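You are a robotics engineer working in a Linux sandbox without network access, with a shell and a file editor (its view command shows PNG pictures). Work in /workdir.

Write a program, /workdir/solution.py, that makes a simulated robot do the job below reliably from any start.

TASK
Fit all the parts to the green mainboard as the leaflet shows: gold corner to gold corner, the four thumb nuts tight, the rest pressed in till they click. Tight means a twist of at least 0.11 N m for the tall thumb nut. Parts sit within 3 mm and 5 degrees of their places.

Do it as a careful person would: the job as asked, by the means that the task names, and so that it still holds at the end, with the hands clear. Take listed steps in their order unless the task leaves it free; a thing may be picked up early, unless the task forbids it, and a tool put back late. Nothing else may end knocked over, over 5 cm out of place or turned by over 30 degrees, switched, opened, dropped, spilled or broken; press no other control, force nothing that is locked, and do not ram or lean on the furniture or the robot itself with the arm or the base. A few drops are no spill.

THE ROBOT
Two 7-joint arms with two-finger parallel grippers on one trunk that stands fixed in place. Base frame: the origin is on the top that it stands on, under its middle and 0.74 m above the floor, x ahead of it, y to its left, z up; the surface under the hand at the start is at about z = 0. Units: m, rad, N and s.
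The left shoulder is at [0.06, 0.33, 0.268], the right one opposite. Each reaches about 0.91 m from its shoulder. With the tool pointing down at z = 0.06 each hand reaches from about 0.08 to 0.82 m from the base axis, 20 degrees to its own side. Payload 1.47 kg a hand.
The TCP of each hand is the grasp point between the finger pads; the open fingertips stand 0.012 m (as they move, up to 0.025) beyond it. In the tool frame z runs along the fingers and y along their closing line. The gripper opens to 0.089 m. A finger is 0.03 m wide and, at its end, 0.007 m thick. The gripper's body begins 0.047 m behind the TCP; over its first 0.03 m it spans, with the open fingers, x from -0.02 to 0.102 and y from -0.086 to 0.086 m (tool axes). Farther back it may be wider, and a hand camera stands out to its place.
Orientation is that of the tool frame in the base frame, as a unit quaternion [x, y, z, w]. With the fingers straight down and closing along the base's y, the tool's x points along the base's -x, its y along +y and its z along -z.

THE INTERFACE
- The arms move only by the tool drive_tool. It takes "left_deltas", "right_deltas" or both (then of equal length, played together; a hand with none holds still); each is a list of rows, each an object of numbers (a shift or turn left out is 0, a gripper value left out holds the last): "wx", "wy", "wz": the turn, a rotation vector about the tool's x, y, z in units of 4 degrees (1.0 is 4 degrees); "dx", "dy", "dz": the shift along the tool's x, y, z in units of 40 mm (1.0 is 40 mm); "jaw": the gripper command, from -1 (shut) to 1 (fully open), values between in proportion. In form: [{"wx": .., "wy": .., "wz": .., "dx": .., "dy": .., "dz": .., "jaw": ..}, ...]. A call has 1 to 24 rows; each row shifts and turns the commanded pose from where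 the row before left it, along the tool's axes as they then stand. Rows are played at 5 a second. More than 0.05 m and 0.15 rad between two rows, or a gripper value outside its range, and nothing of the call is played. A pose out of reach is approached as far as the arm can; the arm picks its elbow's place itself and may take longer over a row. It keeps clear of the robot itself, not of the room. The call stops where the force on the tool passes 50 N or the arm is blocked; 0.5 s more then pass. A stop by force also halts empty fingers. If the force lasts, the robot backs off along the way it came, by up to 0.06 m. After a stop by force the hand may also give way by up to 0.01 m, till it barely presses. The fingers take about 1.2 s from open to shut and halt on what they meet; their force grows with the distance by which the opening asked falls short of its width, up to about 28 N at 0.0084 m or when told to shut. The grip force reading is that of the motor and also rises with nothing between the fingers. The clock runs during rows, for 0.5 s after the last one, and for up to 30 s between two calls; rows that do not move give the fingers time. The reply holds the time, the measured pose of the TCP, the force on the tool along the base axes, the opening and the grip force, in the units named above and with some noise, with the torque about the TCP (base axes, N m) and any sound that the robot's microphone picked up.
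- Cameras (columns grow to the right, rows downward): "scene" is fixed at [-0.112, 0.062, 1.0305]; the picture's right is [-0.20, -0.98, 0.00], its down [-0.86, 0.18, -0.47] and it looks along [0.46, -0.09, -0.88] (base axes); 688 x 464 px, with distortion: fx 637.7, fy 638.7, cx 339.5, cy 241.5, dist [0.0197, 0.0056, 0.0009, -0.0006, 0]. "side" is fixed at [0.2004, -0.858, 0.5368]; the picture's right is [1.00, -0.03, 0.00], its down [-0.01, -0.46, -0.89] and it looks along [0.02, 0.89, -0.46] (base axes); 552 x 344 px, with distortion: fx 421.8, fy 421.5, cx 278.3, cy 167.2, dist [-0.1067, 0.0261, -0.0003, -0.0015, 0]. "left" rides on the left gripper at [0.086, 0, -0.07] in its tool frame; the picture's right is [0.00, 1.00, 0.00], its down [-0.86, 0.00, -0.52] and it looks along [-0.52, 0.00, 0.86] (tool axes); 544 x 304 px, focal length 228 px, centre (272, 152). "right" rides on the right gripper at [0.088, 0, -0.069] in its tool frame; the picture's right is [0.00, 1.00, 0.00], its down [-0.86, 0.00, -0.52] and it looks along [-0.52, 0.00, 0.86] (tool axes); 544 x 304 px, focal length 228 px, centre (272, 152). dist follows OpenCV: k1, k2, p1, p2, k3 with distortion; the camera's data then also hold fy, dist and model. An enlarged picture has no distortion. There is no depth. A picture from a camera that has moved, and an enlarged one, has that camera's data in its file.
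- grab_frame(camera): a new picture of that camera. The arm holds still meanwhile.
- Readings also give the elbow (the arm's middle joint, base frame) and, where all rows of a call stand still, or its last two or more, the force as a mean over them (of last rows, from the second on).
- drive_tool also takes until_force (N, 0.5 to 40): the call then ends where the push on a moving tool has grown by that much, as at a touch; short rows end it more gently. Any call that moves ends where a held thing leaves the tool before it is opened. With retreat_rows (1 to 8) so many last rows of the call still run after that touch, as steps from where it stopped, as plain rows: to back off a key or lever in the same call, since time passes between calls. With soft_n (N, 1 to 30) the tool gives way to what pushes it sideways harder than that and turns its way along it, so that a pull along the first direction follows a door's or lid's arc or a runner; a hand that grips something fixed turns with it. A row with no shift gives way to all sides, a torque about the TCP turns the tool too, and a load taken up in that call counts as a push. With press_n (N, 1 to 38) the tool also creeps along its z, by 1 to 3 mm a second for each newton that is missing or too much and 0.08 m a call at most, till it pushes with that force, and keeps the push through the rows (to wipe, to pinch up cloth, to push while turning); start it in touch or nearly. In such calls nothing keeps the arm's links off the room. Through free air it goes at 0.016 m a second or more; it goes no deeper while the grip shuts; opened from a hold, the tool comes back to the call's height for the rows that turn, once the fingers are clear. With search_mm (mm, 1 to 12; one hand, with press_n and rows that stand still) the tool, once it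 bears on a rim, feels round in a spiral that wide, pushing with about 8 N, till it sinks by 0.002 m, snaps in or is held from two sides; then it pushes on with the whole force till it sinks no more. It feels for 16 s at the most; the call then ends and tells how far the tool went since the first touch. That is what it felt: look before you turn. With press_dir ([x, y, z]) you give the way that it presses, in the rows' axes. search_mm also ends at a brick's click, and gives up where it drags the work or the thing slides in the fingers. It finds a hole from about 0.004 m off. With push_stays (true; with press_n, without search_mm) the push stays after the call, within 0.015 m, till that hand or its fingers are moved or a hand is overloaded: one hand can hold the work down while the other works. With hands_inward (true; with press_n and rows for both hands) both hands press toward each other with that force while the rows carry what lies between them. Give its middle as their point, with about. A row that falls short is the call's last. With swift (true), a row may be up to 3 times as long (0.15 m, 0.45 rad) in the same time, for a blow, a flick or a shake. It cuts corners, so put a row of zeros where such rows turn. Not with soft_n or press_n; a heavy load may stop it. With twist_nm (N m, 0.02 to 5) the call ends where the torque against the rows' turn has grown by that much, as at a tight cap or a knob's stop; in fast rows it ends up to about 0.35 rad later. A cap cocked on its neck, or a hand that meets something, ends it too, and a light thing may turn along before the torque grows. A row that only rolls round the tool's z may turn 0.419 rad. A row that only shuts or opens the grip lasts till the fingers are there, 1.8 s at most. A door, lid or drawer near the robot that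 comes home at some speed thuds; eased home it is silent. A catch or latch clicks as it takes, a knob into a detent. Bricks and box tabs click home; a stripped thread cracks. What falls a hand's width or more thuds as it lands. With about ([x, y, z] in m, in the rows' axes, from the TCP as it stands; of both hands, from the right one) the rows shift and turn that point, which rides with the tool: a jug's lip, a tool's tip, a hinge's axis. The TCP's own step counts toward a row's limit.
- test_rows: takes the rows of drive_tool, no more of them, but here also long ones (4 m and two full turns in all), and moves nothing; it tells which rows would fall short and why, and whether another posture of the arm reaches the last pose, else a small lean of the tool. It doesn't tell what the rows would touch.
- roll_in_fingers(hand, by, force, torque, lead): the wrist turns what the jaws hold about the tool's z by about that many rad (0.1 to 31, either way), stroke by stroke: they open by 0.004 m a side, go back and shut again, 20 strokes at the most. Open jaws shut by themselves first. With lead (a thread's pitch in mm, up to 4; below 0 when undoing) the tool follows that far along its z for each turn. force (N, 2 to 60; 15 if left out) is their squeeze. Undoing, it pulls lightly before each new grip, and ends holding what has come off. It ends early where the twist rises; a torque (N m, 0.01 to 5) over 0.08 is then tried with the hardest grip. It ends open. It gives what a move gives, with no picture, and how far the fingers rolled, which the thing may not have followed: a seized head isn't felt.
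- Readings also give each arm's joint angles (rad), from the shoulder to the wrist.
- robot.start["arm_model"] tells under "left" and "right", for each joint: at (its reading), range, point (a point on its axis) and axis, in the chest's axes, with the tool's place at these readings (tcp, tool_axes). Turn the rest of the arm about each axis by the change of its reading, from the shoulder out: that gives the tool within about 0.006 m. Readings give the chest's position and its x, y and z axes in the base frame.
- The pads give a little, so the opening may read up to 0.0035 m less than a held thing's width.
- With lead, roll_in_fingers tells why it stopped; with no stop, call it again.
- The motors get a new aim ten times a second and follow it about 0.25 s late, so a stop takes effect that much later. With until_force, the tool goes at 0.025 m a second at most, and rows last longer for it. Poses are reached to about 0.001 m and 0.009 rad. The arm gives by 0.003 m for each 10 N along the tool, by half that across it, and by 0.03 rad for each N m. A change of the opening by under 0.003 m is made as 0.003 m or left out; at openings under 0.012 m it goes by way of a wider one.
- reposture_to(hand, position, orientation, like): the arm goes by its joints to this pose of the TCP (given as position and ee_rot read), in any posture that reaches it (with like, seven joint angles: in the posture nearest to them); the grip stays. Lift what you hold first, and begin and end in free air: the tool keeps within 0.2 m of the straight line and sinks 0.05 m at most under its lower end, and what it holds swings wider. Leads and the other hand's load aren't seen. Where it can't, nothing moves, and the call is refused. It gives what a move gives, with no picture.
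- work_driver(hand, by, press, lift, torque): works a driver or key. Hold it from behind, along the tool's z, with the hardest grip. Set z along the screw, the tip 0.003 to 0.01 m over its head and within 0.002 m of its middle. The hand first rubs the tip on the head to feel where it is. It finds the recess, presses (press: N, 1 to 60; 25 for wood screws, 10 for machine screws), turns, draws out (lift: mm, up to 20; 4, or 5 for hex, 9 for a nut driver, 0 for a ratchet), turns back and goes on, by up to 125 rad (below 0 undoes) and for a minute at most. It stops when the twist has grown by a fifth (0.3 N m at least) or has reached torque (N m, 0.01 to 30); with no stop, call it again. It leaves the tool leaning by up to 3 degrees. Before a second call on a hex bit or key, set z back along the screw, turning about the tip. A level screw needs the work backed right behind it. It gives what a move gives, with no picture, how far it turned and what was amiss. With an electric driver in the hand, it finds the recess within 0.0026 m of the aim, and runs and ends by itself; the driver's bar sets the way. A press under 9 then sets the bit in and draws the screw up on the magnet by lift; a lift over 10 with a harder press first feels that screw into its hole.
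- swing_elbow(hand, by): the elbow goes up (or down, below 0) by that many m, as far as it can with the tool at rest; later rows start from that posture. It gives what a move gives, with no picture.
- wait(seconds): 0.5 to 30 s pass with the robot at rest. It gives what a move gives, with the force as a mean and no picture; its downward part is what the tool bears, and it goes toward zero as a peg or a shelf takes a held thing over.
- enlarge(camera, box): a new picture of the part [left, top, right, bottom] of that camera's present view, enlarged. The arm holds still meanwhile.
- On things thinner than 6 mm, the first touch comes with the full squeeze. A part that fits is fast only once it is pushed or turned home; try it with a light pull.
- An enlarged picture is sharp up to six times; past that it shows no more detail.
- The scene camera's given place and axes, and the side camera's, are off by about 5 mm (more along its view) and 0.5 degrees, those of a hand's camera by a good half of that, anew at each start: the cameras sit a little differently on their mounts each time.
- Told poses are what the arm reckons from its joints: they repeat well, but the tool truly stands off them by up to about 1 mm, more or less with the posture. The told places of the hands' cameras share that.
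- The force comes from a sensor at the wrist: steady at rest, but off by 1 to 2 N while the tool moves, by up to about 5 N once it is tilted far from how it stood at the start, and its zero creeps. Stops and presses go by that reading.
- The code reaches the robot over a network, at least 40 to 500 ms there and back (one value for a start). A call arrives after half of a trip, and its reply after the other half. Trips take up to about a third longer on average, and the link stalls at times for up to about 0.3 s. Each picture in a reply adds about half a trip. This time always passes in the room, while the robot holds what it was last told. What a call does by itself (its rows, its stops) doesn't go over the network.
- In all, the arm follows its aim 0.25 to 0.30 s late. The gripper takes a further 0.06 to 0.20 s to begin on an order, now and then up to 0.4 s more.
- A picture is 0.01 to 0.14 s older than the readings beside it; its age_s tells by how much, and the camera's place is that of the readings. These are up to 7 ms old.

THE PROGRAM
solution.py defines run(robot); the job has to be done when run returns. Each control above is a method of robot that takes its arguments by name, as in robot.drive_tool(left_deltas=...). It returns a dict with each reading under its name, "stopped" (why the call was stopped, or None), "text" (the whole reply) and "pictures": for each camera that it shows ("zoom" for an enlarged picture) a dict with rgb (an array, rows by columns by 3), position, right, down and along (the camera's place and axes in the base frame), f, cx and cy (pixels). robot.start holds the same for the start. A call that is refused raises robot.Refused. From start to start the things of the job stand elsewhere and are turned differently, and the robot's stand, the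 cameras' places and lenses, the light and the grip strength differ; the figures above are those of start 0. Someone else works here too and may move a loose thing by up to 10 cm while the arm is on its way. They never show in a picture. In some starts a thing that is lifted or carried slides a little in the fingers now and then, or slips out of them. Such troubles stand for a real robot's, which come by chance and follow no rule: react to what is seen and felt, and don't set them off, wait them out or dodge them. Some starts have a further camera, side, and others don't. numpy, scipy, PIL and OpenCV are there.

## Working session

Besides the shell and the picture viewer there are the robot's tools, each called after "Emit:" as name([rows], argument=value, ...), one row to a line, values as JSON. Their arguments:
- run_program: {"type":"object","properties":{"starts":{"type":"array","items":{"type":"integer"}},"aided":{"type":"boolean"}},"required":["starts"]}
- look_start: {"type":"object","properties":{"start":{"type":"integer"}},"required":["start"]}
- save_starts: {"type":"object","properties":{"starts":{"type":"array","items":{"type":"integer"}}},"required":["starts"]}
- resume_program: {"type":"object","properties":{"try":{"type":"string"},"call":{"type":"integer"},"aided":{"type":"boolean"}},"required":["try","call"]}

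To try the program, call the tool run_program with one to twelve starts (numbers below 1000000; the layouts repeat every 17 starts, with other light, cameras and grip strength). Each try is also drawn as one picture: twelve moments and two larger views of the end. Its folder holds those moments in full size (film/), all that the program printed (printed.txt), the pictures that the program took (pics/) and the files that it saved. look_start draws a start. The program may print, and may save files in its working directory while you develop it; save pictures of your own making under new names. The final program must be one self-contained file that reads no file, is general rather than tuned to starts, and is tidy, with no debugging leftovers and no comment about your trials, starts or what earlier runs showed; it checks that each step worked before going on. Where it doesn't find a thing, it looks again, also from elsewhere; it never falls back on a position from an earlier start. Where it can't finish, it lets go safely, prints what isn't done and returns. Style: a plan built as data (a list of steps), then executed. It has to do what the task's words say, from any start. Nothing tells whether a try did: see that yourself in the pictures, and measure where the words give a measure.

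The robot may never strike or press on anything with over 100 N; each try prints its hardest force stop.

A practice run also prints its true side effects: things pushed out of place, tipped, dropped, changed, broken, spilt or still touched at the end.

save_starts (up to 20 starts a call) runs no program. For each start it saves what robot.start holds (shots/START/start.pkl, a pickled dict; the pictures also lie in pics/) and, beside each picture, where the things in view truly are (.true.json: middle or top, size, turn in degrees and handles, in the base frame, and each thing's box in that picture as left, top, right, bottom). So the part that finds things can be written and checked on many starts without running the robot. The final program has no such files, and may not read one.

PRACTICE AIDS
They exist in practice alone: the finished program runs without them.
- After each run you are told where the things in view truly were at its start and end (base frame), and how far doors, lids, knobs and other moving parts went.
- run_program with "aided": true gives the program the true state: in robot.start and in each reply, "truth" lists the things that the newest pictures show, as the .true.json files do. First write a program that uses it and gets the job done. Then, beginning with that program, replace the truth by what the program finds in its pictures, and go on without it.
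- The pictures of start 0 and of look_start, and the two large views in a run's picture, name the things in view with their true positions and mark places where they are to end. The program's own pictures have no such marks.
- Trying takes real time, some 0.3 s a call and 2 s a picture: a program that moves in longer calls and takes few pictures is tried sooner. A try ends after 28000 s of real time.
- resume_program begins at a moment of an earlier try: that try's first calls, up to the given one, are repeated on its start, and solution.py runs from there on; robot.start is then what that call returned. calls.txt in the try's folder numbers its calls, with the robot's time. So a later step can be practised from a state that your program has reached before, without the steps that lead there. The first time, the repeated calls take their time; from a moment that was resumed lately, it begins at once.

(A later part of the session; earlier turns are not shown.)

```bash
cd /workdir && cat src/30_vision.py src/40_models.py
```

```text
# ---------------------------------------------------------------------------
# Pictures, and fitting solid models to them
# ---------------------------------------------------------------------------

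# For each colour: its hue and the tolerance on that, then its range of saturation and of brightness.
COLOURS = {
    "red": (357, 16, 0.42, 1.1, 0.06, 1.1), "orange": (24, 9, 0.45, 1.1, 0.20, 1.1),
    "copper": (21, 16, 0.22, 1.1, 0.08, 1.1), "gold": (40, 14, 0.26, 1.1, 0.13, 1.1),
    "yellow": (49, 9, 0.42, 1.1, 0.20, 1.1), "green": (135, 35, 0.20, 1.1, 0.06, 1.1),
    "blue": (218, 16, 0.46, 1.1, 0.06, 1.1), "purple": (263, 20, 0.31, 1.1, 0.12, 1.1),
    "white": (0, 360, -0.1, 0.22, 0.34, 1.1), "metal": (0, 360, -0.1, 0.24, 0.16, 1.1),
    "black": (0, 360, -0.1, 1.1, -0.1, 0.29)}
SQUARE = np.ones((3, 3), np.uint8)


def likeness(hsv, colour):
    """How well each pixel agrees with the named colour, from 0 to 1."""
    hue, tolerance, dull, vivid, dark, bright = COLOURS[colour]
    h, s, v = np.moveaxis(hsv, -1, 0)
    margins = ((tolerance - np.abs((h - hue + 180) % 360 - 180)) / 8, (s - dull) / 0.12,
               (vivid - s) / 0.12, (v - dark) / 0.1, (bright - v) / 0.1)
    return np.clip(0.5 + np.minimum.reduce(margins), 0, 1)


def slopes(rgb, blur):
    """The colour gradients of a picture, scaled so that its grain stays under about 1."""
    tone = cv2.GaussianBlur((rgb.astype(np.float32) / 255) ** 0.75, (0, 0), blur)
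    gx, gy = cv2.Sobel(tone, -1, 1, 0), cv2.Sobel(tone, -1, 0, 1)
    size = np.sqrt(dot(gx[::3, ::3], gx[::3, ::3]) + dot(gy[::3, ::3], gy[::3, ::3]))
    grain = 2.2 * np.percentile(np.r_[size[size > 0], 0], 30) + 0.012
    return gx / grain, gy / grain


def sample(image, pixels):
    pixels = pixels.astype(np.float32)
    return cv2.remap(image, pixels[..., 0], pixels[..., 1], cv2.INTER_LINEAR)


def hidden(points, eye, things):
    """Whether any of the posed shapes stands between each point and the eye."""
    result, middle = np.zeros(len(points), bool), points.mean(0)
    if things:
        sight = eye - middle
        towards = np.array([T[:3, :3] @ shape.centre + T[:3, 3] for shape, T in things]) - middle
        aside = towards - np.clip(towards @ sight / (sight @ sight), 0, 1)[:, None] * sight
        for (shape, T), room in zip(things, length(aside) - length(points - middle).max()):
            if room < shape.radius:
                result |= shape.hides((points - T[:3, 3]) @ T[:3, :3], (eye - T[:3, 3]) @ T[:3, :3])
    return result


class View:
    """A picture without distortion; T is its camera's pose (x right, y down, z ahead)."""

    def __init__(self, rgb, T, f, cx, cy):
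        self.rgb, self.T, self.f, self.c = np.ascontiguousarray(rgb), T, f, np.array([cx, cy])
        self.size = np.array(rgb.shape[1::-1])
        self.screens = []

    @property
    def eye(self):
        return self.T[:3, 3]

    @cached_property
    def slopes(self):
        return slopes(self.rgb, 1.1)

    @cached_property
    def hsv(self):
        return cv2.cvtColor(cv2.GaussianBlur(self.rgb.astype(np.float32) / 255, (0, 0), 1.0),
                            cv2.COLOR_RGB2HSV)

    def project(self, points):
        q = (points - self.eye) @ self.T[:3, :3]
        return self.c + self.f * q[..., :2] / np.maximum(q[..., 2:], 1.0)

    def cast(self, points, z):
        """Where the lines of sight through the points meet the level z."""
        rays = points - self.eye
        return self.eye + rays * ((z - self.eye[2]) / rays[..., 2:])

    def scale(self, point):
        """Pixels for each mm at that point."""
        return self.f / max((point - self.eye) @ self.T[:3, 2], 1.0)

    def shows(self, points, others=()):
        """Whether each point is in the picture, and not behind a gripper or one of the others."""
        uv = self.project(points)
        seen = ((uv > 3) & (uv < self.size - 4)).all(-1)
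        if seen.any():
            lifted = (points + 1.5 * unit(self.eye - points))[seen]
            seen[seen] = ~hidden(lifted, self.eye, (*self.screens, *others))
        return seen

    def looks(self, points, colour):
        """How well the picture agrees with the colour at each point."""
        columns, rows = np.clip(self.project(points), 0, self.size - 1).round().astype(int).T
        return likeness(self.hsv[rows, columns], colour)

    def edge_strength(self, pixels, normals):
        """How strong an edge with these normals is at these pixels (n by m by 2)."""
        gx, gy = (sample(g, pixels) for g in self.slopes)
        nx, ny = normals.astype(np.float32).T[:, :, None, None]
        across, along = gx * nx + gy * ny, gy * nx - gx * ny
        return length(across) - 1.2 * length(along)


class Tracing:
    """The edges of a shape that a picture should show, and where it does show edges."""

    def __init__(self, view, shape, T, others, most):
        local, tangent, weight = shape.outline(apply(inverse(T), view.eye), most)
        points = apply(T, local)
        self.view, self.scale = view, view.scale(apply(T, shape.centre))
        along = view.project(apply(T, local + tangent)) - view.project(points)
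        weight = weight * np.minimum(length(along) / self.scale, 1)
        keep = view.shows(points, others) & (weight > 0.1)
        self.local, self.tangent, self.weight = local[keep], tangent[keep], weight[keep]
        self.whole = weight.sum() + 1e-9

    def match(self, T, reach):
        """For each point the best edge within reach: its offset, quality and plane of sight."""
        view, sigma = self.view, max(reach * self.scale, 1.5)
        if not len(self.local):
            return np.zeros(0), np.zeros(0), np.zeros((0, 3))
        uv = view.project(apply(T, self.local))
        along = unit(view.project(apply(T, self.local + self.tangent)) - uv)
        normal = along[:, ::-1] * [-1, 1]
        stride = max(1.0, sigma / 6)
        n = int(np.ceil(2.2 * sigma / stride))
        steps = np.arange(-n, n + 1) * stride
        line = uv[:, None] + steps[:, None] * normal[:, None]
        g = sum(view.edge_strength(line + s * along[:, None], normal) for s in (-1.5, 1.5)) / 2
        inner = g[:, 1:-1]
        peak = (inner >= g[:, :-2]) & (inner > g[:, 2:]) & (inner > 0.7)
        worth = peak * np.sqrt(np.clip(inner, 0, 30)) * np.exp(-0.5 * (steps[1:-1] / sigma) ** 2)
        rows, best = np.arange(len(g)), worth.argmax(1) + 1
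        a, b, c = g[rows, best - 1], g[rows, best], g[rows, best + 1]
        between = np.clip(0.5 * (a - c) / np.minimum(a - 2 * b + c, -1e-6), -0.5, 0.5)
        offset = steps[best] + stride * between
        quality = peak[rows, best - 1] * np.clip((b - 0.4) / 2.0, 0, 1)
        planes = unit(np.c_[view.f * normal, dot(view.c - uv, normal) - offset])
        return offset, quality, planes @ view.T[:3, :3].T

    def agreement(self, T):
        """The weighted number of points that lie on an edge."""
        offset, quality, _ = self.match(T, 0.5)
        near = np.exp(-0.5 * (offset / max(0.5 * self.scale, 1.1)) ** 2)
        return (self.weight * quality * near).sum()


def fit(shape, T, views, spread, reaches=(2.0, 1.2, 0.7, 0.4), others=(), pivot=None, most=260):
    """Move the shape from T till its edges lie on those of the pictures.

    Spread is how far it is likely to be off, in mm and degrees, along the pivot's axes.
    """
    pivot = pose(None, apply(T, shape.centre)) if pivot is None else pivot
    from_pivot, axes = inverse(pivot) @ T, pivot[:3, :3]
    stiffness = 1 / (np.asarray(spread) * np.repeat([1, np.pi / 180], 3)) ** 2
    v, traced = np.zeros(6), np.full(6, np.inf)
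    for reach in reaches:
        if np.abs((v - traced) * np.repeat([1, 50], 3)).max() > 3:
            tracings, traced = [Tracing(view, shape, T, others, most) for view in views], v
        matches = [tracing.match(T, reach) for tracing in tracings]
        for _ in range(2):
            H, g = np.diag(stiffness), stiffness * v
            for t, (_, quality, planes) in zip(tracings, matches):
                points = apply(T, t.local)
                miss = dot(points - t.view.eye, planes)
                J = np.c_[planes @ axes, np.cross(points - apply(pivot, v[:3]), planes) @ axes]
                noise = max(0.2, 0.5 / t.scale)
                w = 40 * t.weight * quality / t.whole / noise ** 2 / (1 + (2 * miss / reach) ** 2)
                H, g = H + (J.T * w) @ J, g + (J.T * w) @ miss
            v = v - np.linalg.solve(H, g)
            T = pivot @ step_pose(v) @ from_pivot
    return T


def judge(shape, T, views, others=()):
    """How well the pictures bear out the shape at T: by edges, by colours, and the share seen."""
    edges, colours, seen = np.zeros(2), np.zeros(2), 0.0
    for view in views:
        tracing = Tracing(view, shape, T, others, 300)
        edges += tracing.agreement(T), tracing.weight.sum()
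        seen += tracing.weight.sum() / tracing.whole / len(views)
        points, names, weight = shape.patches(apply(inverse(T), view.eye), 150)
        points = apply(T, points)
        weight = weight * view.shows(points, others)
        for name in set(names):
            k = names == name
            colours += weight[k] @ view.looks(points[k], name), weight[k].sum()
    return edges[0] / (edges[1] + 1), colours[0] / (colours[1] + 0.5), seen


def merit(shape, T, views, others=()):
    """The judgement as one number: 0 for nothing there, 1 for a perfect match.

    A pose that would explain only a small patch of the pictures counts for less.
    """
    edges, colours, seen = judge(shape, T, views, others)
    bulk = np.mean([shape.bulk(apply(inverse(T), view.eye)) for view in views])
    return edges * np.sqrt(colours) * min(1.0, seen / 0.6) * bulk


class Chart:
    """A picture redrawn on a level square, for trying a shape at all its cells at once."""

    def __init__(self, view, centre, half, pitch):
        self.view, self.centre, self.pitch = view, np.asarray(centre, float), pitch
        self.middle = int(half / pitch)
        x, y = np.meshgrid(*[np.arange(-self.middle, self.middle + 1) * pitch] * 2)
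        grid = self.centre + np.stack([x, y, 0 * x], -1)
        blur = 0.4 * pitch * view.scale(self.centre) + 0.1
        rgb = sample(cv2.GaussianBlur(view.rgb, (0, 0), blur), view.project(grid))
        self.hsv = cv2.cvtColor(rgb.astype(np.float32) / 255, cv2.COLOR_RGB2HSV)
        gx, gy = slopes(rgb, 0.6)
        xx, xy, yy = dot(gx, gx), dot(gx, gy), dot(gy, gy)
        size = np.sqrt(xx + yy)
        self.angle = np.arctan2(2 * xy, xx - yy) / 2
        self.strength = np.clip((size - 1) / 4, 0, 1) * (size > 0.8 * cv2.dilate(size, SQUARE))
        self.ground = view.cast(grid[::2, ::2], 0)
        self.shown = np.ones(self.ground.shape[:2], bool)
        self.cover([])

    def cover(self, things):
        """Leave out what these things hide."""
        self.shown &= self.view.shows(self.ground, things)
        self.open = cv2.erode(cv2.resize(self.shown.astype(np.uint8), self.angle.shape), SQUARE)
        self.layers = {}
        return self

    def cells(self, points):
        flat = self.view.cast(points, self.centre[2]) - self.centre
        return np.round(np.clip(flat[:, :2] / self.pitch, -9999, 9999)).astype(np.int32)

    def layer(self, key):
        """The evidence at each cell for a colour, or for an edge in one of eight directions."""
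        if key not in self.layers:
            if key in COLOURS:
                layer = np.where(self.open, likeness(self.hsv, key), 0.2) - 0.5
            else:
                along = np.maximum(np.cos(2 * self.angle - key * np.pi / 4), 0) ** 2
                along = (along * self.strength * self.open).astype(np.float32)
                wide = cv2.dilate(along, SQUARE)
                layer = 0.3 * along + 0.7 * wide - 0.5 * cv2.blur(wide, (11, 11))
            self.layers[key] = layer.astype(np.float32)
        return self.layers[key]

    def total(self, cells, keys, weights):
        """For each cell, the weighted sum of the keyed layers at these offsets from it."""
        n = len(self.open)
        result = np.zeros((n, n), np.float32)
        weights = weights / (weights.sum() + 1e-9)
        for (x, y), key, w in zip(cells.tolist(), keys.tolist(), weights.tolist()):
            if max(abs(x), abs(y)) < n:
                to = result[max(-y, 0):n - max(y, 0), max(-x, 0):n - max(x, 0)]
                layer = self.layer(key)[max(y, 0):n + min(y, 0), max(x, 0):n + min(x, 0)]
                cv2.scaleAdd(layer, w, to, to)
        return result

    def places(self, shape, T, count=1, detail=70):
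        """Slide the shape over the level from T; the scores and poses of its best places."""
        eye, level = apply(inverse(T), self.view.eye), self.centre[2]
        local, tangent, weight = shape.outline(eye, detail)
        a, b = (self.view.cast(apply(T, p), level) for p in (local, local + tangent))
        across = np.round(np.arctan2((b - a)[:, 0], (a - b)[:, 1]) * 8 / np.pi).astype(int) % 8
        weight = weight * np.minimum(length(b - a), 1)
        score = self.total(self.cells(a), across, weight)
        points, names, weight = shape.patches(eye, detail // 2)
        score += 0.5 * self.total(self.cells(apply(T, points)), names, weight)
        score *= shape.bulk(eye)
        depth = (apply(T, shape.centre) - self.view.eye)[2] / (level - self.view.eye[2])
        found = []
        for _ in range(count):
            _, best, _, cell = cv2.minMaxLoc(score)
            found.append((best, shift(*(np.array(cell) - self.middle) * self.pitch * depth) @ T))
            cv2.circle(score, cell, int(0.3 * shape.radius / self.pitch), -1, -1)
        return found

    def search(self, shape, poses, count=1, detail=70):
        """The best places for all of the poses, the best first."""
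        return sorted((place for T in poses for place in self.places(shape, T, count, detail)),
                      key=lambda place: -place[0])
# ---------------------------------------------------------------------------
# The things. In the board's frame x runs to the right, y away from the reader
# of its print and z up from the bench. A part's origin is the middle of its foot.
# ---------------------------------------------------------------------------

PCB_TOP = 28.0
CORNERS = [(i, j) for i in (-1, 1) for j in (-1, 1)]
CPU_AT = np.array([31.0, -40.0])
STUDS = [CPU_AT + (34 * i, 29 * j) for i, j in CORNERS]
MEMORY_SLOTS = [(x, -38.0) for x in (-33, -57, -81, -105)]


def socket(x, y, wide, deep, top, colour, wall=1.3):
    return frame(x, y, wide, deep, wall, PCB_TOP, top, colour)


def cpu_guides():
    x, y = CPU_AT
    return [block(x + i * a, y + j * b, wide, deep, PCB_TOP, 35.1,
                  "gold" if i == j == -1 else "black") for i, j in CORNERS
            for a, b, wide, deep in ((17.25, 21.5, 10.7, 2.2), (21.5, 17.25, 2.2, 10.7))]


def fins(count, wide, deep, thickness, z0, z1, colour):
    ends = (wide - thickness) / 2
    return [block(x, 0, thickness, deep, z0, z1, colour) for x in np.linspace(-ends, ends, count)]


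BOARD = Shape(
    [box(-120.5, 123.5, -110, 110, 26.4, PCB_TOP, "green"),
     block(*CPU_AT, 31, 31, PCB_TOP, 32.2, "gold"), rod(9.5, 58, 20, PCB_TOP, 32.6, "metal"),
     box(83, 109, 92.8, 102, PCB_TOP, 38.4, "black"),
     box(103.4, 124.5, -74, -40, PCB_TOP, 41.5, "blue")]
    + [box(103.4, 124.5, y0, y1, PCB_TOP, top, "metal")
       for y0, y1, top in ((-17.2, 2, 55), (-38.3, -22.3, 44.5), (-96, -80, 55))]
    + socket(-100, 94, 15.2, 7.9, 35.7, "white") + socket(-100, 56, 21.5, 8.3, 35.7, "orange")
    + socket(5, 94, 17.2, 9.7, 38.7, "yellow") + socket(51, 97, 18.4, 9.3, 35.7, "purple")
    + socket(75, 64, 40.7, 7.9, 36.4, "black") + socket(37, 27, 90.7, 8, 36.5, "blue")
    + socket(-51, 66, 44.3, 34.3, 33.3, "black") + socket(31, -98, 62.2, 16.5, 33.3, "black")
    + [block(*at, 7.6, 139.8, PCB_TOP, 34.9, "black") for at in MEMORY_SLOTS] + cpu_guides()
    + [rod(*at, d, z0, z1, "metal") for at in STUDS
       for d, z0, z1 in ((8, PCB_TOP, 39.75), (5, 39.75, 53.35))]
    + [block(85.1, y, 8.3, 8.3, PCB_TOP, 34.8, "black") for y in range(-78, 0, 12)]
    + [rod(95.9, y, 6, PCB_TOP, 35.6, "metal") for y in range(-78, 0, 12)], step=4)

# The mat that carries the board, with its tray and the parts' holders.
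MAT = Shape([box(-316, 324, -125, 125, 0, 10)])
TRAY = Shape([box(-127, 130, -119, 119, 10, 26)])
PEDESTAL = Shape([block(-289.9, -79.7, 22, 22, 10, 22)])
HOLDERS = Shape(
    PEDESTAL.solids + [block(1.5 + 135 * i, 108 * j, 7, 36, 10, 24) for i, j in CORNERS]
    + [block(1.5 + 119 * i, 123.5 * j, 26, 5, 10, 24) for i, j in CORNERS]
    + [block(x, y, wide, deep, 10, top) for x, y, wide, deep, top in (
        (172.3, 85.4, 29, 16, 18.6), (217.3, 85.4, 26, 17, 18.8), (260.4, 85.4, 24.5, 17.2, 21.6),
        (302.1, 85.4, 23, 15.8, 18.3), (-243.4, 50, 104, 21, 19), (-233.4, 95.9, 54, 21, 19),
        (196, -24.7, 49, 9, 17), (196, -84.1, 49, 9, 17))]
    + [block(-163 - 28 * k, -48, 12.5, 140, 10, 17.7) for k in range(4)]
    + [rod(x, y, 4.6, 10, 19.7) for x in (263.6, 307.6) for y in (-34.4, -84.4)])

# The room that the things beside the mat take up: a box of rags, a glove and another job.
NEIGHBOURS = Shape(
    [box(342, 540, 3, 272, 0, 97), box(365, 515, 30, 245, 0, 140), box(-500, -338, -90, 70, 0, 45),
     box(540, 1200, 20, 350, 0, 400), box(520, 1200, -300, 20, 0, 130)])

WALLS = Shape([box(-900, -630, -1000, 700, 0, 1200), box(-900, 1500, 425, 700, 0, 1200)])

LEAFLET = Shape([box(-210, 210, 0, 3, 0, 297, "white")], step=12)
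LEAFLET_LEAN = turn(X, -29)

# The room that is kept clear of as long as the leaflet, the parts or the bench are not yet seen.
LEAFLET_ROOM = Shape([box(-320, 330, y, 420, 0, top) for y, top in ((135, 90), (185, 180), (235, 270))])
PARTS_ROOM = Shape([box(-400, 400, -200, 200, 0, 60)])
UNSEEN = Shape([box(x, 1000, y, 1000, 0, top) for x, y, top in (
    (140, -900, 150), (460, -900, 300), (690, -900, 1200), (-900, 580, 1200))])


@dataclass(eq=False)
class Kind:
    """A kind of part.

    Each grip is a solid and the axis along which the jaws span it. Each rest is a direction
    of the part that can point up as it lies. Mouth is the height at which it meets its socket.
    Symmetry is the number of ways round that it fits, or 0 for any. Guises is the number of
    ways round that look alike but for its last solid, a coloured mark. Least is the merit that
    a close look at it must reach; it is higher for those that other things resemble.
    """
    name: str
    colour: str
    solids: list
    grips: list
    rests: list
    mouth: float
    symmetry: int = 2
    bulk: list = None
    mass: float = 0.02
    guises: int = 1
    least: float = 0.25

    @cached_property
    def shape(self):
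        """As the cameras see it."""
        size = Shape(self.solids).radius
        return Shape(self.solids, step=float(np.clip(size / 16, 1.2, 3.5)))

    @cached_property
    def body(self):
        """As the fingers meet it."""
        return Shape(self.bulk or self.solids)

    @cached_property
    def blade(self):
        """The way along its plug, of length 0 for a square plug and 1 for a thin one."""
        extent = Shape(self.solids[:1]).extent[:2]
        return np.eye(3)[extent.argmax()] * (1 - extent.min() / extent.max())

    @property
    def pitch(self):
        """The size of the cells in which to search for it."""
        return 1.2 if self.shape.radius < 35 else 2.0

    @lru_cache(None)
    def stances(self, leaning):
        """Poses in which it can rest on the level 0 over the origin, or also lean there."""
        lean = min(25, 800 / self.shape.radius)
        leans = [np.eye(3)] + [rotation(axis, lean) for axis in (X, -X, Y, -Y) if leaning]
        poses = []
        for up, R in itertools.product(unit(self.rests), leans):
            T = pose(R @ Rotation.align_vectors([Z], [up])[0].as_matrix()) @ shift(*-self.shape.centre)
            T[2, 3] -= apply(T, self.body.wire)[:, 2].min()
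            ways = self.symmetry if abs(up[2]) > 0.99 else 1
            poses += [turn(Z, yaw) @ T for yaw in range(0, 360 // (ways or 4), 10 if ways else 45)]
        return np.array(poses)


def module(name, colour, plug, wide, deep, height, mouth):
    case = block(0, 0, wide, deep, plug[2], height, colour)
    pins = block(0, 0, *plug[:2], 0, plug[2], "black")
    middle = 0.41 * plug[2] + 0.59 * height
    label = block(0, 0, 15.2, deep + 0.1, middle - 4.5, middle + 4.5)
    grips = [(case, 1), (case, 0), (block(0, 0, *plug[:2], 0, height), 2)]
    return Kind(name, colour, [pins, case, label], grips, [Z, Y, X], mouth, bulk=[pins, case],
                least=0.36)


def heat_sink(name, colour, count, wide, deep, height, mass):
    whole = block(0, 0, wide, deep, 0, height, colour)
    return Kind(name, colour, [block(0, 0, wide, deep, 0, 5.5, colour)]
                + fins(count, wide, deep, 1.6, 5.5, height, colour),
                [(whole, 1), (whole, 0), (whole, 2)], [Z, Y, -Z] + [X] * (wide < 50), 33.3,
                bulk=[whole], mass=mass, least=0.38)


PROCESSOR = Kind(
    "processor", "metal",
    [block(0, 0, 38, 38, 0, 1.5, "green"), block(0, 0, 32.4, 32.4, 1.5, 5, "metal"),
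     box(-15.9, -10.9, -15.9, -10.9, 4.9, 5.06, "gold")],
    [(block(0, 0, 38, 38, 0, 5), axis) for axis in (0, 1)], [Z, -Z], 35.1, symmetry=1,
    bulk=[block(0, 0, 38, 38, 0, 5)], guises=4)
BLUE_SINK = heat_sink("blue heat sink", "blue", 11, 40, 30, 19, 0.03)
NARROW_SINK = heat_sink("narrow heat sink", "metal", 16, 58, 12, 22, 0.03)
COPPER_SINK = Kind(
    "copper heat sink", "copper",
    [block(0, 0, 84, 76, 4, 7, "copper"), block(0, 0, 32, 32, 0, 4, "copper")]
    + fins(15, 50, 75, 1.2, 7, 29, "copper")
    + [rod(34 * i, 29 * j, 6.2, 6.95, 7.05) for i, j in CORNERS],
    [(block(0, 0, 50, 75, 7, 29), 0), (block(0, 0, 50, 75, 7, 29), 1)], [Z, -Z, Y], 49.4, mass=0.36,
    bulk=[block(0, 0, 84, 76, 4, 7), block(0, 0, 32, 32, 0, 4), block(0, 0, 50, 75, 7, 29)])
NUT = Kind(
    "thumb nut", "metal",
    [rod(0, 0, 10.6, 0, 2, "metal"), rod(0, 0, 9.1, 2, 27.5, "metal"),
     rod(0, 0, 19.6, 27.5, 42, "metal")],
    [(rod(0, 0, 20, 28, 42), 0), (rod(0, 0, 11, 0, 28), 0), (block(0, 0, 8, 8, 0, 42), 2)],
    [X + 0.16 * Z, Z, -Z], 53.35, symmetry=0, mass=0.03,
    bulk=[rod(0, 0, 20, 28, 42), rod(0, 0, 11, 0, 28)])
MEMORY = Kind(
    "memory stick", "red",
    [block(0, 0, 1.4, 133, 0, 31), block(0, 0, 6.6, 128.5, 6.8, 31.7, "red"),
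     box(-3.35, 3.35, -51.5, 7.6, 12.3, 25), box(-3.36, 3.36, 38.3, 58.3, 19.2, 31.76, "white")],
    [(block(0, 0, 6.8, 128, 7, 32), 0), (block(0, 0, 1.4, 128, 0, 32), 2)], [Z, X, -X], 34.9,
    symmetry=1, guises=2, bulk=[block(0, 0, 1.4, 133, 0, 31), block(0, 0, 6.8, 128.5, 6.8, 32)])
SECURITY = module("security module", "purple", (13, 4, 7), 18.7, 9.6, 31, 35.7)
KEY = module("licence key", "yellow", (12, 4.5, 10.5), 18, 9, 46, 38.7)
BOOT = module("boot module", "orange", (16, 3, 7), 25.8, 9, 39, 35.7)
BEEPER = Kind(
    "beeper", "white",
    [block(0, 0, 10, 2.6, 0, 7, "black"), rod(0, 0, 15.9, 7, 21.8, "white"),
     rod(0, 0, 2.7, 21.75, 21.85)],
    [(rod(0, 0, 16, 7, 22), 0), (block(0, 0, 10, 1.9, 0, 22), 2)], [Z, X, Y, X + Y, X - Y, -Z], 35.7,
    least=0.45)
GRAPHICS = Kind(
    "graphics card", "blue",
    [block(0, 0, 84.5, 1.6, 0, 7.5, "gold"), box(-61, 86.5, -0.8, 0.8, 7.5, 61.4, "black"),
     box(-58, 58.8, -6.5, 6.5, 9, 61.4, "black"), box(-45, 48.3, -7.5, 7.5, 53.7, 61.9, "blue"),
     box(72, 86.5, -2.5, 7.3, 15, 30.6, "metal"), box(72, 86.5, -2.5, 7.3, 37, 53.7, "metal"),
     box(86.5, 87.5, -3, 14.8, 7.5, 69.6, "metal"), box(87.5, 96.5, -3, 14.8, 68.6, 69.6, "metal")],
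    [(box(-45, 48, -7.5, 7.5, 40, 62), 1), (box(-42, 42, -0.8, 0.8, 0, 62), 2)], [Z, Y, -Y], 36.5,
    symmetry=1, mass=0.15)
NETWORK = Kind(
    "network card", "green",
    [block(0, 0, 34.6, 1.6, 0, 7.5), box(-34, 48, -0.8, 0.8, 7.5, 51.4, "green"),
     box(-23.9, 8, -4.9, 4.9, 15.9, 49.2, "metal"), box(48, 49, -2.9, 15, 7.5, 59.5, "metal"),
     box(49, 58, -2.9, 15, 58.5, 59.5, "metal")]
    + [box(12, 22.8, -3.6, 3.6, z, z + 13, "black") for z in (16.5, 34)]
    + [box(27, 48, -5, 5, z, z + 16, "metal") for z in (13.8, 32.6)],
    [(box(-24, 8, -5, 5, 16, 49), 1), (box(-17, 17, -0.8, 0.8, 0, 51.4), 2),
     (box(-34, -18, -0.8, 0.8, 7.5, 51.4), 2)], [Z, Y, -Y], 36.4, symmetry=1, mass=0.04)


# The kinds that are easiest to tell come first, so that they are not taken for the others.
KINDS = [COPPER_SINK, GRAPHICS, MEMORY, NETWORK, BLUE_SINK, KEY, BOOT, SECURITY, PROCESSOR, BEEPER,
         NARROW_SINK, NUT]


@dataclass(frozen=True)
class Step:
    """Fit one part of this kind at this seat on the board, as this picture of the leaflet shows.

    It is only laid in, pushed till it clicks, laid in and then pressed, or screwed down.
    """
    picture: int
    kind: Kind
    seat: tuple
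    fastening: str


PLAN = [
    Step(2, PROCESSOR, (*CPU_AT, 31.2), "press"),
    Step(3, BLUE_SINK, (-51, 66, 29.3), "click"),
    Step(3, NARROW_SINK, (31, -98, 29.3), "click"),
    Step(4, COPPER_SINK, (*CPU_AT, 36.3), "lay"),
    *[Step(5, NUT, (*STUDS[k], 43.6), "screw") for k in (0, 3, 1, 2)],
    *[Step(6, MEMORY, (*at, 29.2), "click") for at in MEMORY_SLOTS],
    Step(7, SECURITY, (51, 97, 29.1), "click"),
    Step(7, KEY, (5, 94, 29.1), "click"),
    Step(7, BEEPER, (-99.7, 94, 29.8), "click"),
    Step(7, BOOT, (-100, 56, 29.1), "click"),
    Step(8, GRAPHICS, (37, 27, 29.6), "click"),
    Step(8, NETWORK, (75, 64, 30), "click"),
]
```

```bash
cd /workdir && cat src/50_hands.py src/60_looking.py
```

```text
# ---------------------------------------------------------------------------
# What is known of the bench, and moving the hands over it
# ---------------------------------------------------------------------------

CLEARANCE = 14.0
FLOOR = 40.0
STANDOFF = 55.0
NO_TOOL = np.zeros((0, 4))
WAITING_PLACES = ((340, 420, 380, 20, 0), (190, 600, 400, 65, 0), (40, 640, 400, 95, 0),
                  (330, 400, 600, 15, 45))
WAITING_POSTURE = {"left": (-0.2, -0.6, -0.1, 2.1, 0, 1.6, 0), "right": (-0.5, -0.6, 0.1, 2.1, 0, 1.6, 0)}
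JOINT_WEIGHTS = np.array([1.0, 1.0, 0.7, 0.7, 0.35, 0.35, 0.2])


class Setback(Exception):
    """Something did not go as planned, and the step has to be taken up afresh."""


@dataclass(eq=False)
class Part:
    kind: Kind
    pose: np.ndarray
    step: Step = None
    fast: bool = False
    misses: int = 0
    moves: int = 0

    @property
    def centre(self):
        return apply(self.pose, self.kind.shape.centre)


class Bench:
    """The robot's last readings, and the things that have been seen on the bench."""

    def __init__(self, robot):
        self.robot, self.reply = robot, robot.start
        self.cameras = robot.start["pictures"]
        self.board = None
        self.camera_error = np.eye(4)
        self.fixtures = [(TRUNK, np.eye(4))]
        self.parts, self.mirages, self.traces = [], [], []
        self.clicks = 0
        self.hands = [Hand(self, side) for side in SIDES]
        self.rng = np.random.default_rng(0)

    def call(self, control, **arguments):
        CALLS[0] += 1  # DEV
        try:
            reply = getattr(self.robot, control)(**arguments)
        except self.robot.Refused as refusal:
            raise Setback(f"the robot refused {control}: {refusal}") from None
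        self.reply = {**self.reply, **reply}
        self.clicks += any(line.startswith("heard") and ("snap" in line or "click" in line)
                           for line in reply["text"].splitlines())
        for hand in self.hands:
            if hand.held:
                hand.held.pose = hand.pose @ hand.hold
        return reply

    def furnish(self, board, leaflet):
        self.board = board
        self.fixtures = [(TRUNK, np.eye(4)), leaflet] + [
            (shape, board) for shape in (BOARD, TRAY, MAT, HOLDERS, NEIGHBOURS, WALLS)]

    def things(self, but=()):
        return self.fixtures + [(p.kind.body, p.pose) for p in self.parts if p not in but]

    def loose(self, kind=None):
        return [p for p in self.parts if p.step is None and kind in (None, p.kind)]

    def missing(self, kind):
        return sum(s.kind is kind for s in PLAN) - sum(p.kind is kind for p in self.parts)

    def lose(self, part, mirage=False):
        """Forget the part, but for the place at which to look for it first, or not to see it again."""
        self.parts.remove(part)
        self.traces.append(apply(inverse(self.board), part.centre)[:2])
        self.mirages += [(part.kind, part.centre)] * mirage

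    def level(self, point):
        """The height on which a thing would lie at this point."""
        x, y, _ = apply(inverse(self.board), point)
        return max((z for shape, z in ((MAT, 12), (TRAY, PCB_TOP), (PEDESTAL, 22))
                    if shape.distance(np.array([x, y, 10])) <= 0), default=0)


def moved_balls(T, shape):
    return np.c_[apply(T, shape.balls[:, :3]), shape.balls[:, 3]]


def apart(centres, radii, other_centres, other_radii):
    """For each set of spheres, its least distance from the other spheres."""
    squares = (dot(centres, centres)[..., None] + dot(other_centres, other_centres)[..., None, :]
               - 2 * centres @ other_centres.swapaxes(-1, -2))
    return (np.sqrt(np.abs(squares)) - radii[:, None] - other_radii).min((-1, -2))


class Hand:
    """One arm with its gripper and camera.

    Its aim is the pose that it was last told; its trail are the postures that it came by.
    """

    def __init__(self, bench, side):
        self.bench, self.side = bench, side
        self.bias = np.zeros(3)
        self.camera_error = np.eye(4)
        self.held, self.hold, self.span, self.setbacks = None, None, 0.0, 0
        self.aim, self.trail, self.refused = self.pose, [], []

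    def reading(self, name):
        return np.array(self.bench.reply[f"{self.side}_{name}"], float)

    @property
    def other(self):
        return self.bench.hands[1 - SIDES.index(self.side)]

    @property
    def pose(self):
        return pose(Rotation.from_quat(self.reading("ee_rot")).as_matrix(),
                    1000 * self.reading("position") + self.bias)

    @property
    def joints(self):
        return self.reading("joint angles")

    @property
    def width(self):
        return 1000 * float(self.reading("grip_width"))

    @property
    def tool_balls(self):
        """Spheres round the gripper and what it holds, in the tool's frame."""
        rows = gripper(self.width).balls
        return np.vstack([rows, moved_balls(self.hold, self.held.kind.body)]) if self.held else rows

    @property
    def shoulder(self):
        """The spheres round that part of the arm which is in the way even as it waits."""
        return tuple(column[:3] for column in self.balls(WAITING_POSTURE[self.side], NO_TOOL))

    def balls(self, joints, tool=None):
        """Centres and radii of spheres round the arm and its tool."""
        tool = self.tool_balls if tool is None else tool
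        frames = link_poses(self.side, joints)
        links = frames[..., BALL_LINKS, :3, :]
        centres = (links[..., :3] @ BALL_CENTRES[self.side][..., None])[..., 0] + links[..., 3]
        ends = tool[:, :3] @ frames[..., 6, :3, :3].swapaxes(-1, -2) + frames[..., 6, None, :3, 3]
        return np.concatenate([centres, ends], -2), np.r_[BALL_RADII, tool[:, 3]]

    def balls_at(self, *postures):
        """The spheres for all of these postures together."""
        return tuple(np.concatenate(column) for column in zip(*map(self.balls, postures)))

    def screens(self):
        """The shapes with which the arm and its gripper can stand in a camera's way."""
        links = Shape([rod(x, y, 1.7 * r, z - 0.8 * r, z + 0.8 * r)
                       for (x, y, z), r in zip(*self.balls(self.joints, NO_TOOL))])
        return [(links, np.eye(4)), (gripper(self.width), self.pose)]

    def clearance(self, joints, tool=None, partner=None, floor=0.0):
        """How much room each posture leaves; partner is the other arm's spheres."""
        centres, radii = self.balls(joints, tool)
        points, size = centres[:, FOREARM], radii[FOREARM]
        room = np.minimum(nearness(points, self.bench.things([self.held]), size + 2 * CLEARANCE),
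                          points[..., 2] - floor)
        return np.minimum.reduce([
            (room - size).min(1), apart(centres, radii, *(partner or self.other.balls(self.other.joints))),
            apart(centres[:, WRIST], radii[WRIST], centres[:, UPPER_ARM], radii[UPPER_ARM])])

    def posture(self, T, near=None, tool=None, partner=None, room=CLEARANCE / 2):
        """The best free posture that puts the tool at T, and its cost; None if there is none."""
        start, pull = (self.joints, 0.04) if near is None else (near, 6.0)

        def rated(*last):
            q = postures(self.side, shift(*-self.bias) @ T, *last)
            return q, (strain(q) + pull * (((q - start) * JOINT_WEIGHTS) ** 2).sum(1)
                       + sum(3.0 * (np.abs(q - goal).max(1) < 0.3) for goal in self.refused))

        q, cost = rated()
        if near is not None and len(q):
            finer, costs = rated(q[cost.argmin(), 6] + np.arange(-12, 13) * 0.005)
            q, cost = np.vstack([q, finer[costs.argmin()]]), np.r_[cost, costs.min()]
        best = np.argsort(cost)[:30:2] if near is None else np.argsort(cost)[:4]
        if not len(best):
            return None
        free = self.clearance(q[best], tool, partner)
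        cost = np.where(free > room, cost[best] + np.maximum(1.5 * CLEARANCE - free, 0) / 20, np.inf)
        return (q[best[cost.argmin()]], cost.min()) if cost.min() < 8 else None

    def gate(self, T, joints, way, tool=None, partner=None):
        """The nearest pose from T along the way at which the tool is in free air, and its posture."""
        for reach in range(0, 101, 20):
            P = shift(*reach * way) @ T
            found = self.posture(P, joints, tool, partner, room=5)
            if found:
                return P, found[0]
        return None

    def waypoints(self, start, goal, partner):
        """Postures by which a route might lead, the likeliest first."""
        yield from (q for q in self.trail if np.abs(q - start).max() > 0.1)
        for q in (start, goal):
            T = shift(*self.bias) @ link_poses(self.side, q)[6]
            for way in (Z, -T[:3, 2], unit(Z - X), unit(Z + 2 * X)):
                found = [q]
                for far in (40, 100, 170, 240):
                    found = found and self.posture(shift(*far * way) @ T, found[0], partner=partner)
                    yield from found[:1] if found else ()
            for share in (0.4, 1.0):
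                yield np.r_[q[:4] + share * (WAITING_POSTURE[self.side][:4] - q[:4]), q[4:]]
        rng = self.bench.rng
        blends = start + np.clip(rng.uniform(-0.3, 1.3, (120, 1)), 0, 1) * (goal - start)
        yield from np.clip(blends + rng.normal(0, 0.35, (120, 7)) - 0.2 * np.eye(7)[1],
                           JOINT_LOW + 0.15, JOINT_HIGH - 0.15)

    def route(self, goal, effort=250, partner=None):
        """Postures that lead clear of everything from the present one to the goal, or None."""
        start = self.joints
        ends = link_poses(self.side, np.array([start, goal]))[:, 6]
        lowest = min((centres[:, 2] - radii).min() for centres, radii in map(self.balls, (start, goal)))
        floor = np.clip(lowest - CLEARANCE, 0, FLOOR)
        room = partial(self.clearance, partner=partner, floor=floor)
        slack = room(np.array([start, goal])) - 1

        def passable(a, b):
            way = np.linspace(a, b, 4 + int(45 * np.abs((b - a) * JOINT_WEIGHTS).sum()))
            tool = link_poses(self.side, way)[:, 6]
            gone = np.linalg.norm(tool[:, None, :3, 3] - ends[:, :3, 3], axis=-1)
            needed = np.minimum(CLEARANCE, (slack + 0.12 * gone).min(1))
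            return (room(way) > needed).all()

        if slack[1] < 0:
            return None
        if passable(start, goal):
            return [goal]
        if not effort:
            return None
        nodes = np.vstack([start, goal, *self.waypoints(start, goal, partner)])
        nodes = np.vstack([nodes[:2], nodes[2:][room(nodes[2:]) > CLEARANCE][:60]])
        lengths = np.linalg.norm((nodes[:, None] - nodes) * JOINT_WEIGHTS, axis=-1) + 0.3
        lengths[0, 1] = lengths[1, 0] = 0
        checked = set()
        for _ in range(effort):
            before = dijkstra(lengths, indices=1, return_predecessors=True)[1]
            path = [0]
            while before[path[-1]] >= 0:
                path.append(before[path[-1]])
            if len(path) == 1:
                break
            for edge in zip(path, path[1:]):
                if edge not in checked and not passable(*nodes[list(edge)]):
                    lengths[edge] = lengths[edge[::-1]] = 0
                    break
                checked.add(edge)
            else:
                return list(nodes[path[1:]])
        return None

    def swing(self, goal, T=None, halvings=2):
        """Go straight by the joints, in stretches that keep the tool near its line."""
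        way = np.linspace(self.joints, goal, 15)
        tool = link_poses(self.side, way)[:, 6]
        p = tool[:, :3, 3]
        told = tool[-1] if T is None else shift(*-self.bias) @ T
        reply = None
        if (length(p - np.linspace(p[0], p[-1], 15)).max() < 110 and np.abs(goal - way[0])[:6].max() < 1.7
                and p[:, 2].min() > min(p[0, 2], p[-1, 2]) - 25):
            try:
                reply = self.bench.call(
                    "reposture_to", hand=self.side, position=(told[:3, 3] / 1000).tolist(),
                    orientation=Rotation.from_matrix(told[:3, :3]).as_quat().tolist(), like=goal.tolist())
            except Setback:
                say('REFUSED', self.side, halvings, way[0].round(3).tolist(), goal.round(3).tolist(), 'other', self.other.joints.round(3).tolist())  # DEV
                halvings -= 1
                if halvings < 0:
                    self.refused.append(goal)
                    raise
        if reply is None:
            self.swing(way[7], None, halvings)
            return self.swing(goal, T, halvings)
        self.settle(reply, shift(*self.bias) @ told)
        if np.abs(self.joints - goal).max() > 0.15: say('OFF GOAL', (self.joints - goal).round(2))  # DEV
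        if reply["stopped"]:
            raise Setback(f"the {self.side} arm was stopped: {reply['stopped']}")

    def travel(self, T, route):
        """Go through free air along the route, which ends at the pose T."""
        self.trail = [self.joints, *route, *self.trail][:8]
        for q in route[:-1]:
            self.swing(q)
        self.swing(route[-1], T)

    def settle(self, reply, aim):
        """Note where a move has left the hand, and whether it still has its load."""
        stopped = reply["stopped"] or ""
        self.aim = self.pose if stopped and "row's line" not in stopped else aim
        log(self, reply, aim)  # DEV
        if self.held and ("left the tool" in stopped or self.width < 0.5 * self.span):
            part, self.held = self.held, None
            self.bench.lose(part)
            raise Setback(f"the {part.kind.name} slipped out of the fingers")

    def slide(self, T, step=12.0, rest=2, **options):
        """Move the tool along a straight line to T."""
        twist = rotvec(self.aim[:3, :3].T @ T[:3, :3])
        way = T[:3, 3] - self.aim[:3, 3]
        count = max(min(np.linalg.norm(way) / step, 24 - rest), np.linalg.norm(twist) / 0.05, 1)
        count = min(int(np.ceil(count)), 24 - rest)
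        rows, R = [], self.aim[:3, :3]
        for _ in range(count):
            values = np.r_[R.T @ way / 40, np.degrees(twist) / 4] / count
            rows.append(dict(zip(("dx", "dy", "dz", "wx", "wy", "wz"), values.tolist())))
            R = R @ Rotation.from_rotvec(twist / count).as_matrix()
        reply = self.bench.call("drive_tool", **{f"{self.side}_deltas": rows + [{}] * rest}, **options)
        if reply["stopped"]:
            gone = unit(way) * (unit(way) @ (self.pose - self.aim)[:3, 3])
            T = self.pose if length(twist) > 0.03 else shift(*gone) @ self.aim
        self.settle(reply, T)

    def set_opening(self, width):
        jaw = float(np.clip(2 * width / FULL_OPENING - 1, -1, 1))
        self.settle(self.bench.call("drive_tool", **{f"{self.side}_deltas": [{"jaw": jaw}]}), self.aim)

    def enter(self, T, joints, way):
        """Travel to the nearest free pose along the way from T; an idle other arm makes room."""
        other = self.other
        gate = self.gate(T, joints, way, partner=None if other.held else other.shoulder)
        for place in (0, 1, 3) if gate else ():
            if not other.held:
                with suppress(Setback):
                    other.stand_by(self.balls_at(joints, gate[1]), place)
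            route = self.clearance(joints[None], NO_TOOL)[0] > 0 and self.route(gate[1])
            if route:
                return self.travel(gate[0], route)
        self.refused.append(joints)
        raise Setback(f"no room for the {self.side} hand to come near")

    def advance(self, T, **options):
        """Slide to T, ready to stop at a touch; tell whether the tool got there."""
        if distance(self.aim, T) > 0.1 or angle_between(self.aim, T) > 0.1:
            self.slide(T, **{"step": 4.0, "until_force": 7.0, **options})
        return distance(self.pose, T) < 3

    def adjust(self, T, **options):
        """Advance to where a new look at a held part calls for; a great turn needs a new plan."""
        if angle_between(self.aim, T) > 10:
            raise Setback("the part has turned in the fingers")
        return self.advance(T, **options)

    def withdraw(self, least, way=None):
        """Back off along the way or the fingers, at least so far, into free air."""
        way = -self.pose[:3, 2] if way is None else way
        T = shift(*least * way) @ self.aim
        self.slide((self.gate(T, self.joints, way) or (T,))[0], step=8.0, rest=0)

    def let_go(self, opening):
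        self.held = None
        self.set_opening(opening)
        self.withdraw(STANDOFF)

    def stand_by(self, partner=None, first=0, insist=True):
        """Take the arm out of the way, to its own side; if need be, an idle other arm goes first."""
        s = 1 if self.side == "left" else -1
        for x, y, z, yaw, pitch in WAITING_PLACES[first:]:
            T = shift(x, s * y, z) @ turn(Z, s * yaw) @ turn(Y, -pitch) @ turn(X, 180)
            found = self.posture(T, partner=partner, room=CLEARANCE)
            if found and np.abs(self.joints - found[0]).max() < 0.15:
                return
            route = found and self.route(found[0])
            if route:
                return self.travel(T, route)
        if insist and not self.other.held:
            self.other.stand_by(insist=False)
            return self.stand_by(partner, first, False)
        raise Setback(f"no free way for the {self.side} arm to a place where it can wait")
# ---------------------------------------------------------------------------
# Taking pictures
# ---------------------------------------------------------------------------

def camera_view(picture, error=np.eye(4), bias=(0, 0, 0)):
    R = Rotation.from_matrix(np.stack([picture[k] for k in ("right", "down", "along")], 1))
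    T = pose(R.as_matrix(), 1000 * np.array(picture["position"]) + bias)
    return View(picture["rgb"], T @ error, picture["f"], picture["cx"], picture["cy"])


def photograph(bench, hand, point=None, size=None):
    """An enlarged picture that is size high at the point, by a hand's camera or from above."""
    name = hand.side if hand else "scene"
    error, bias = (hand.camera_error, hand.bias) if hand else (bench.camera_error, np.zeros(3))
    whole = camera_view(bench.cameras[name], error)
    if hand:
        whole.T = hand.pose @ LENS @ error
    corner, extent = np.zeros(2), whole.size.astype(float)
    if point is not None:
        extent *= np.clip(size * whole.scale(point) / extent[1], 1 / 6, 1)
        corner = np.clip(whole.project(point) - extent / 2, 0, whole.size - extent)
    bounds = np.floor(10 * np.r_[corner, corner + extent]) / 10
    reply = bench.call("enlarge", camera=name, box=bounds.tolist())
    view = camera_view(reply["pictures"]["zoom"], error, bias)
    for h in bench.hands:
        view.screens += [(fingers(h.width), h.pose)] if h is hand else h.screens()
    dump(view, hand)  # DEV
    return view


def find_view(hand, target, size, earlier=(), slant=25, but=(), reach=175.0, partner=None):
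    """Move the hand's camera to where it sees the target points best.

    The line of sight is to lean by about slant degrees and to differ from the earlier views'.
    """
    bench, point = hand.bench, target.mean(0)
    things = bench.things(but) + hand.other.screens()
    tool = np.vstack([gripper(FULL_OPENING).balls, fingers(0).balls])

    def viewing(azimuth, lean, stretch):
        far = max(reach, 1.6 * size) * stretch
        off_axis = 34 - np.degrees(np.arctan(size / 2 / far))
        sight = rotation(Y, -off_axis) @ Z
        R = rotation(Z, azimuth) @ rotation(Y, lean - off_axis) @ rotation(X, 180)
        T = pose(R, point - R @ (LENS[:3, 3] + far * sight))
        overlap = max([R @ sight @ unit(point - E[:3, 3]) for E in earlier], default=0)
        cost = abs(lean - slant) / 25 + max(55 - np.degrees(np.arccos(overlap)), 0) / 9 + stretch
        yield cost
        found = hand.posture(T, tool=tool, partner=partner, room=CLEARANCE)
        if found:
            eye = apply(T, LENS[:3, 3])
            cost += found[1] + 7 * hidden(target + 2 * unit(eye - target), eye, things).mean()
            for effort, extra in ((0, 0.0), (40, 1.0)):
                yield cost + extra
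                route = hand.route(found[0], effort)
                if route:
                    yield SimpleNamespace(cost=cost + extra, T=T, route=route)

    best = choose((viewing(azimuth + bench.rng.uniform(-5, 5), lean, stretch)
                   for azimuth in range(0, 360, 30) for lean in (12, 25, 40, 55, 70)
                   for stretch in (1, 1.45)), 25)
    if best is None:
        raise Setback(f"the {hand.side} camera cannot get a view")
    say('VIEW', hand.side, f'{best.cost:.1f}', len(best.route))  # DEV
    hand.travel(best.T, best.route)


def look(hand, target, size, earlier=(), slant=25, but=()):
    find_view(hand, target, size, [view.T for view in earlier], slant, but)
    return photograph(hand.bench, hand, target.mean(0), size)
```

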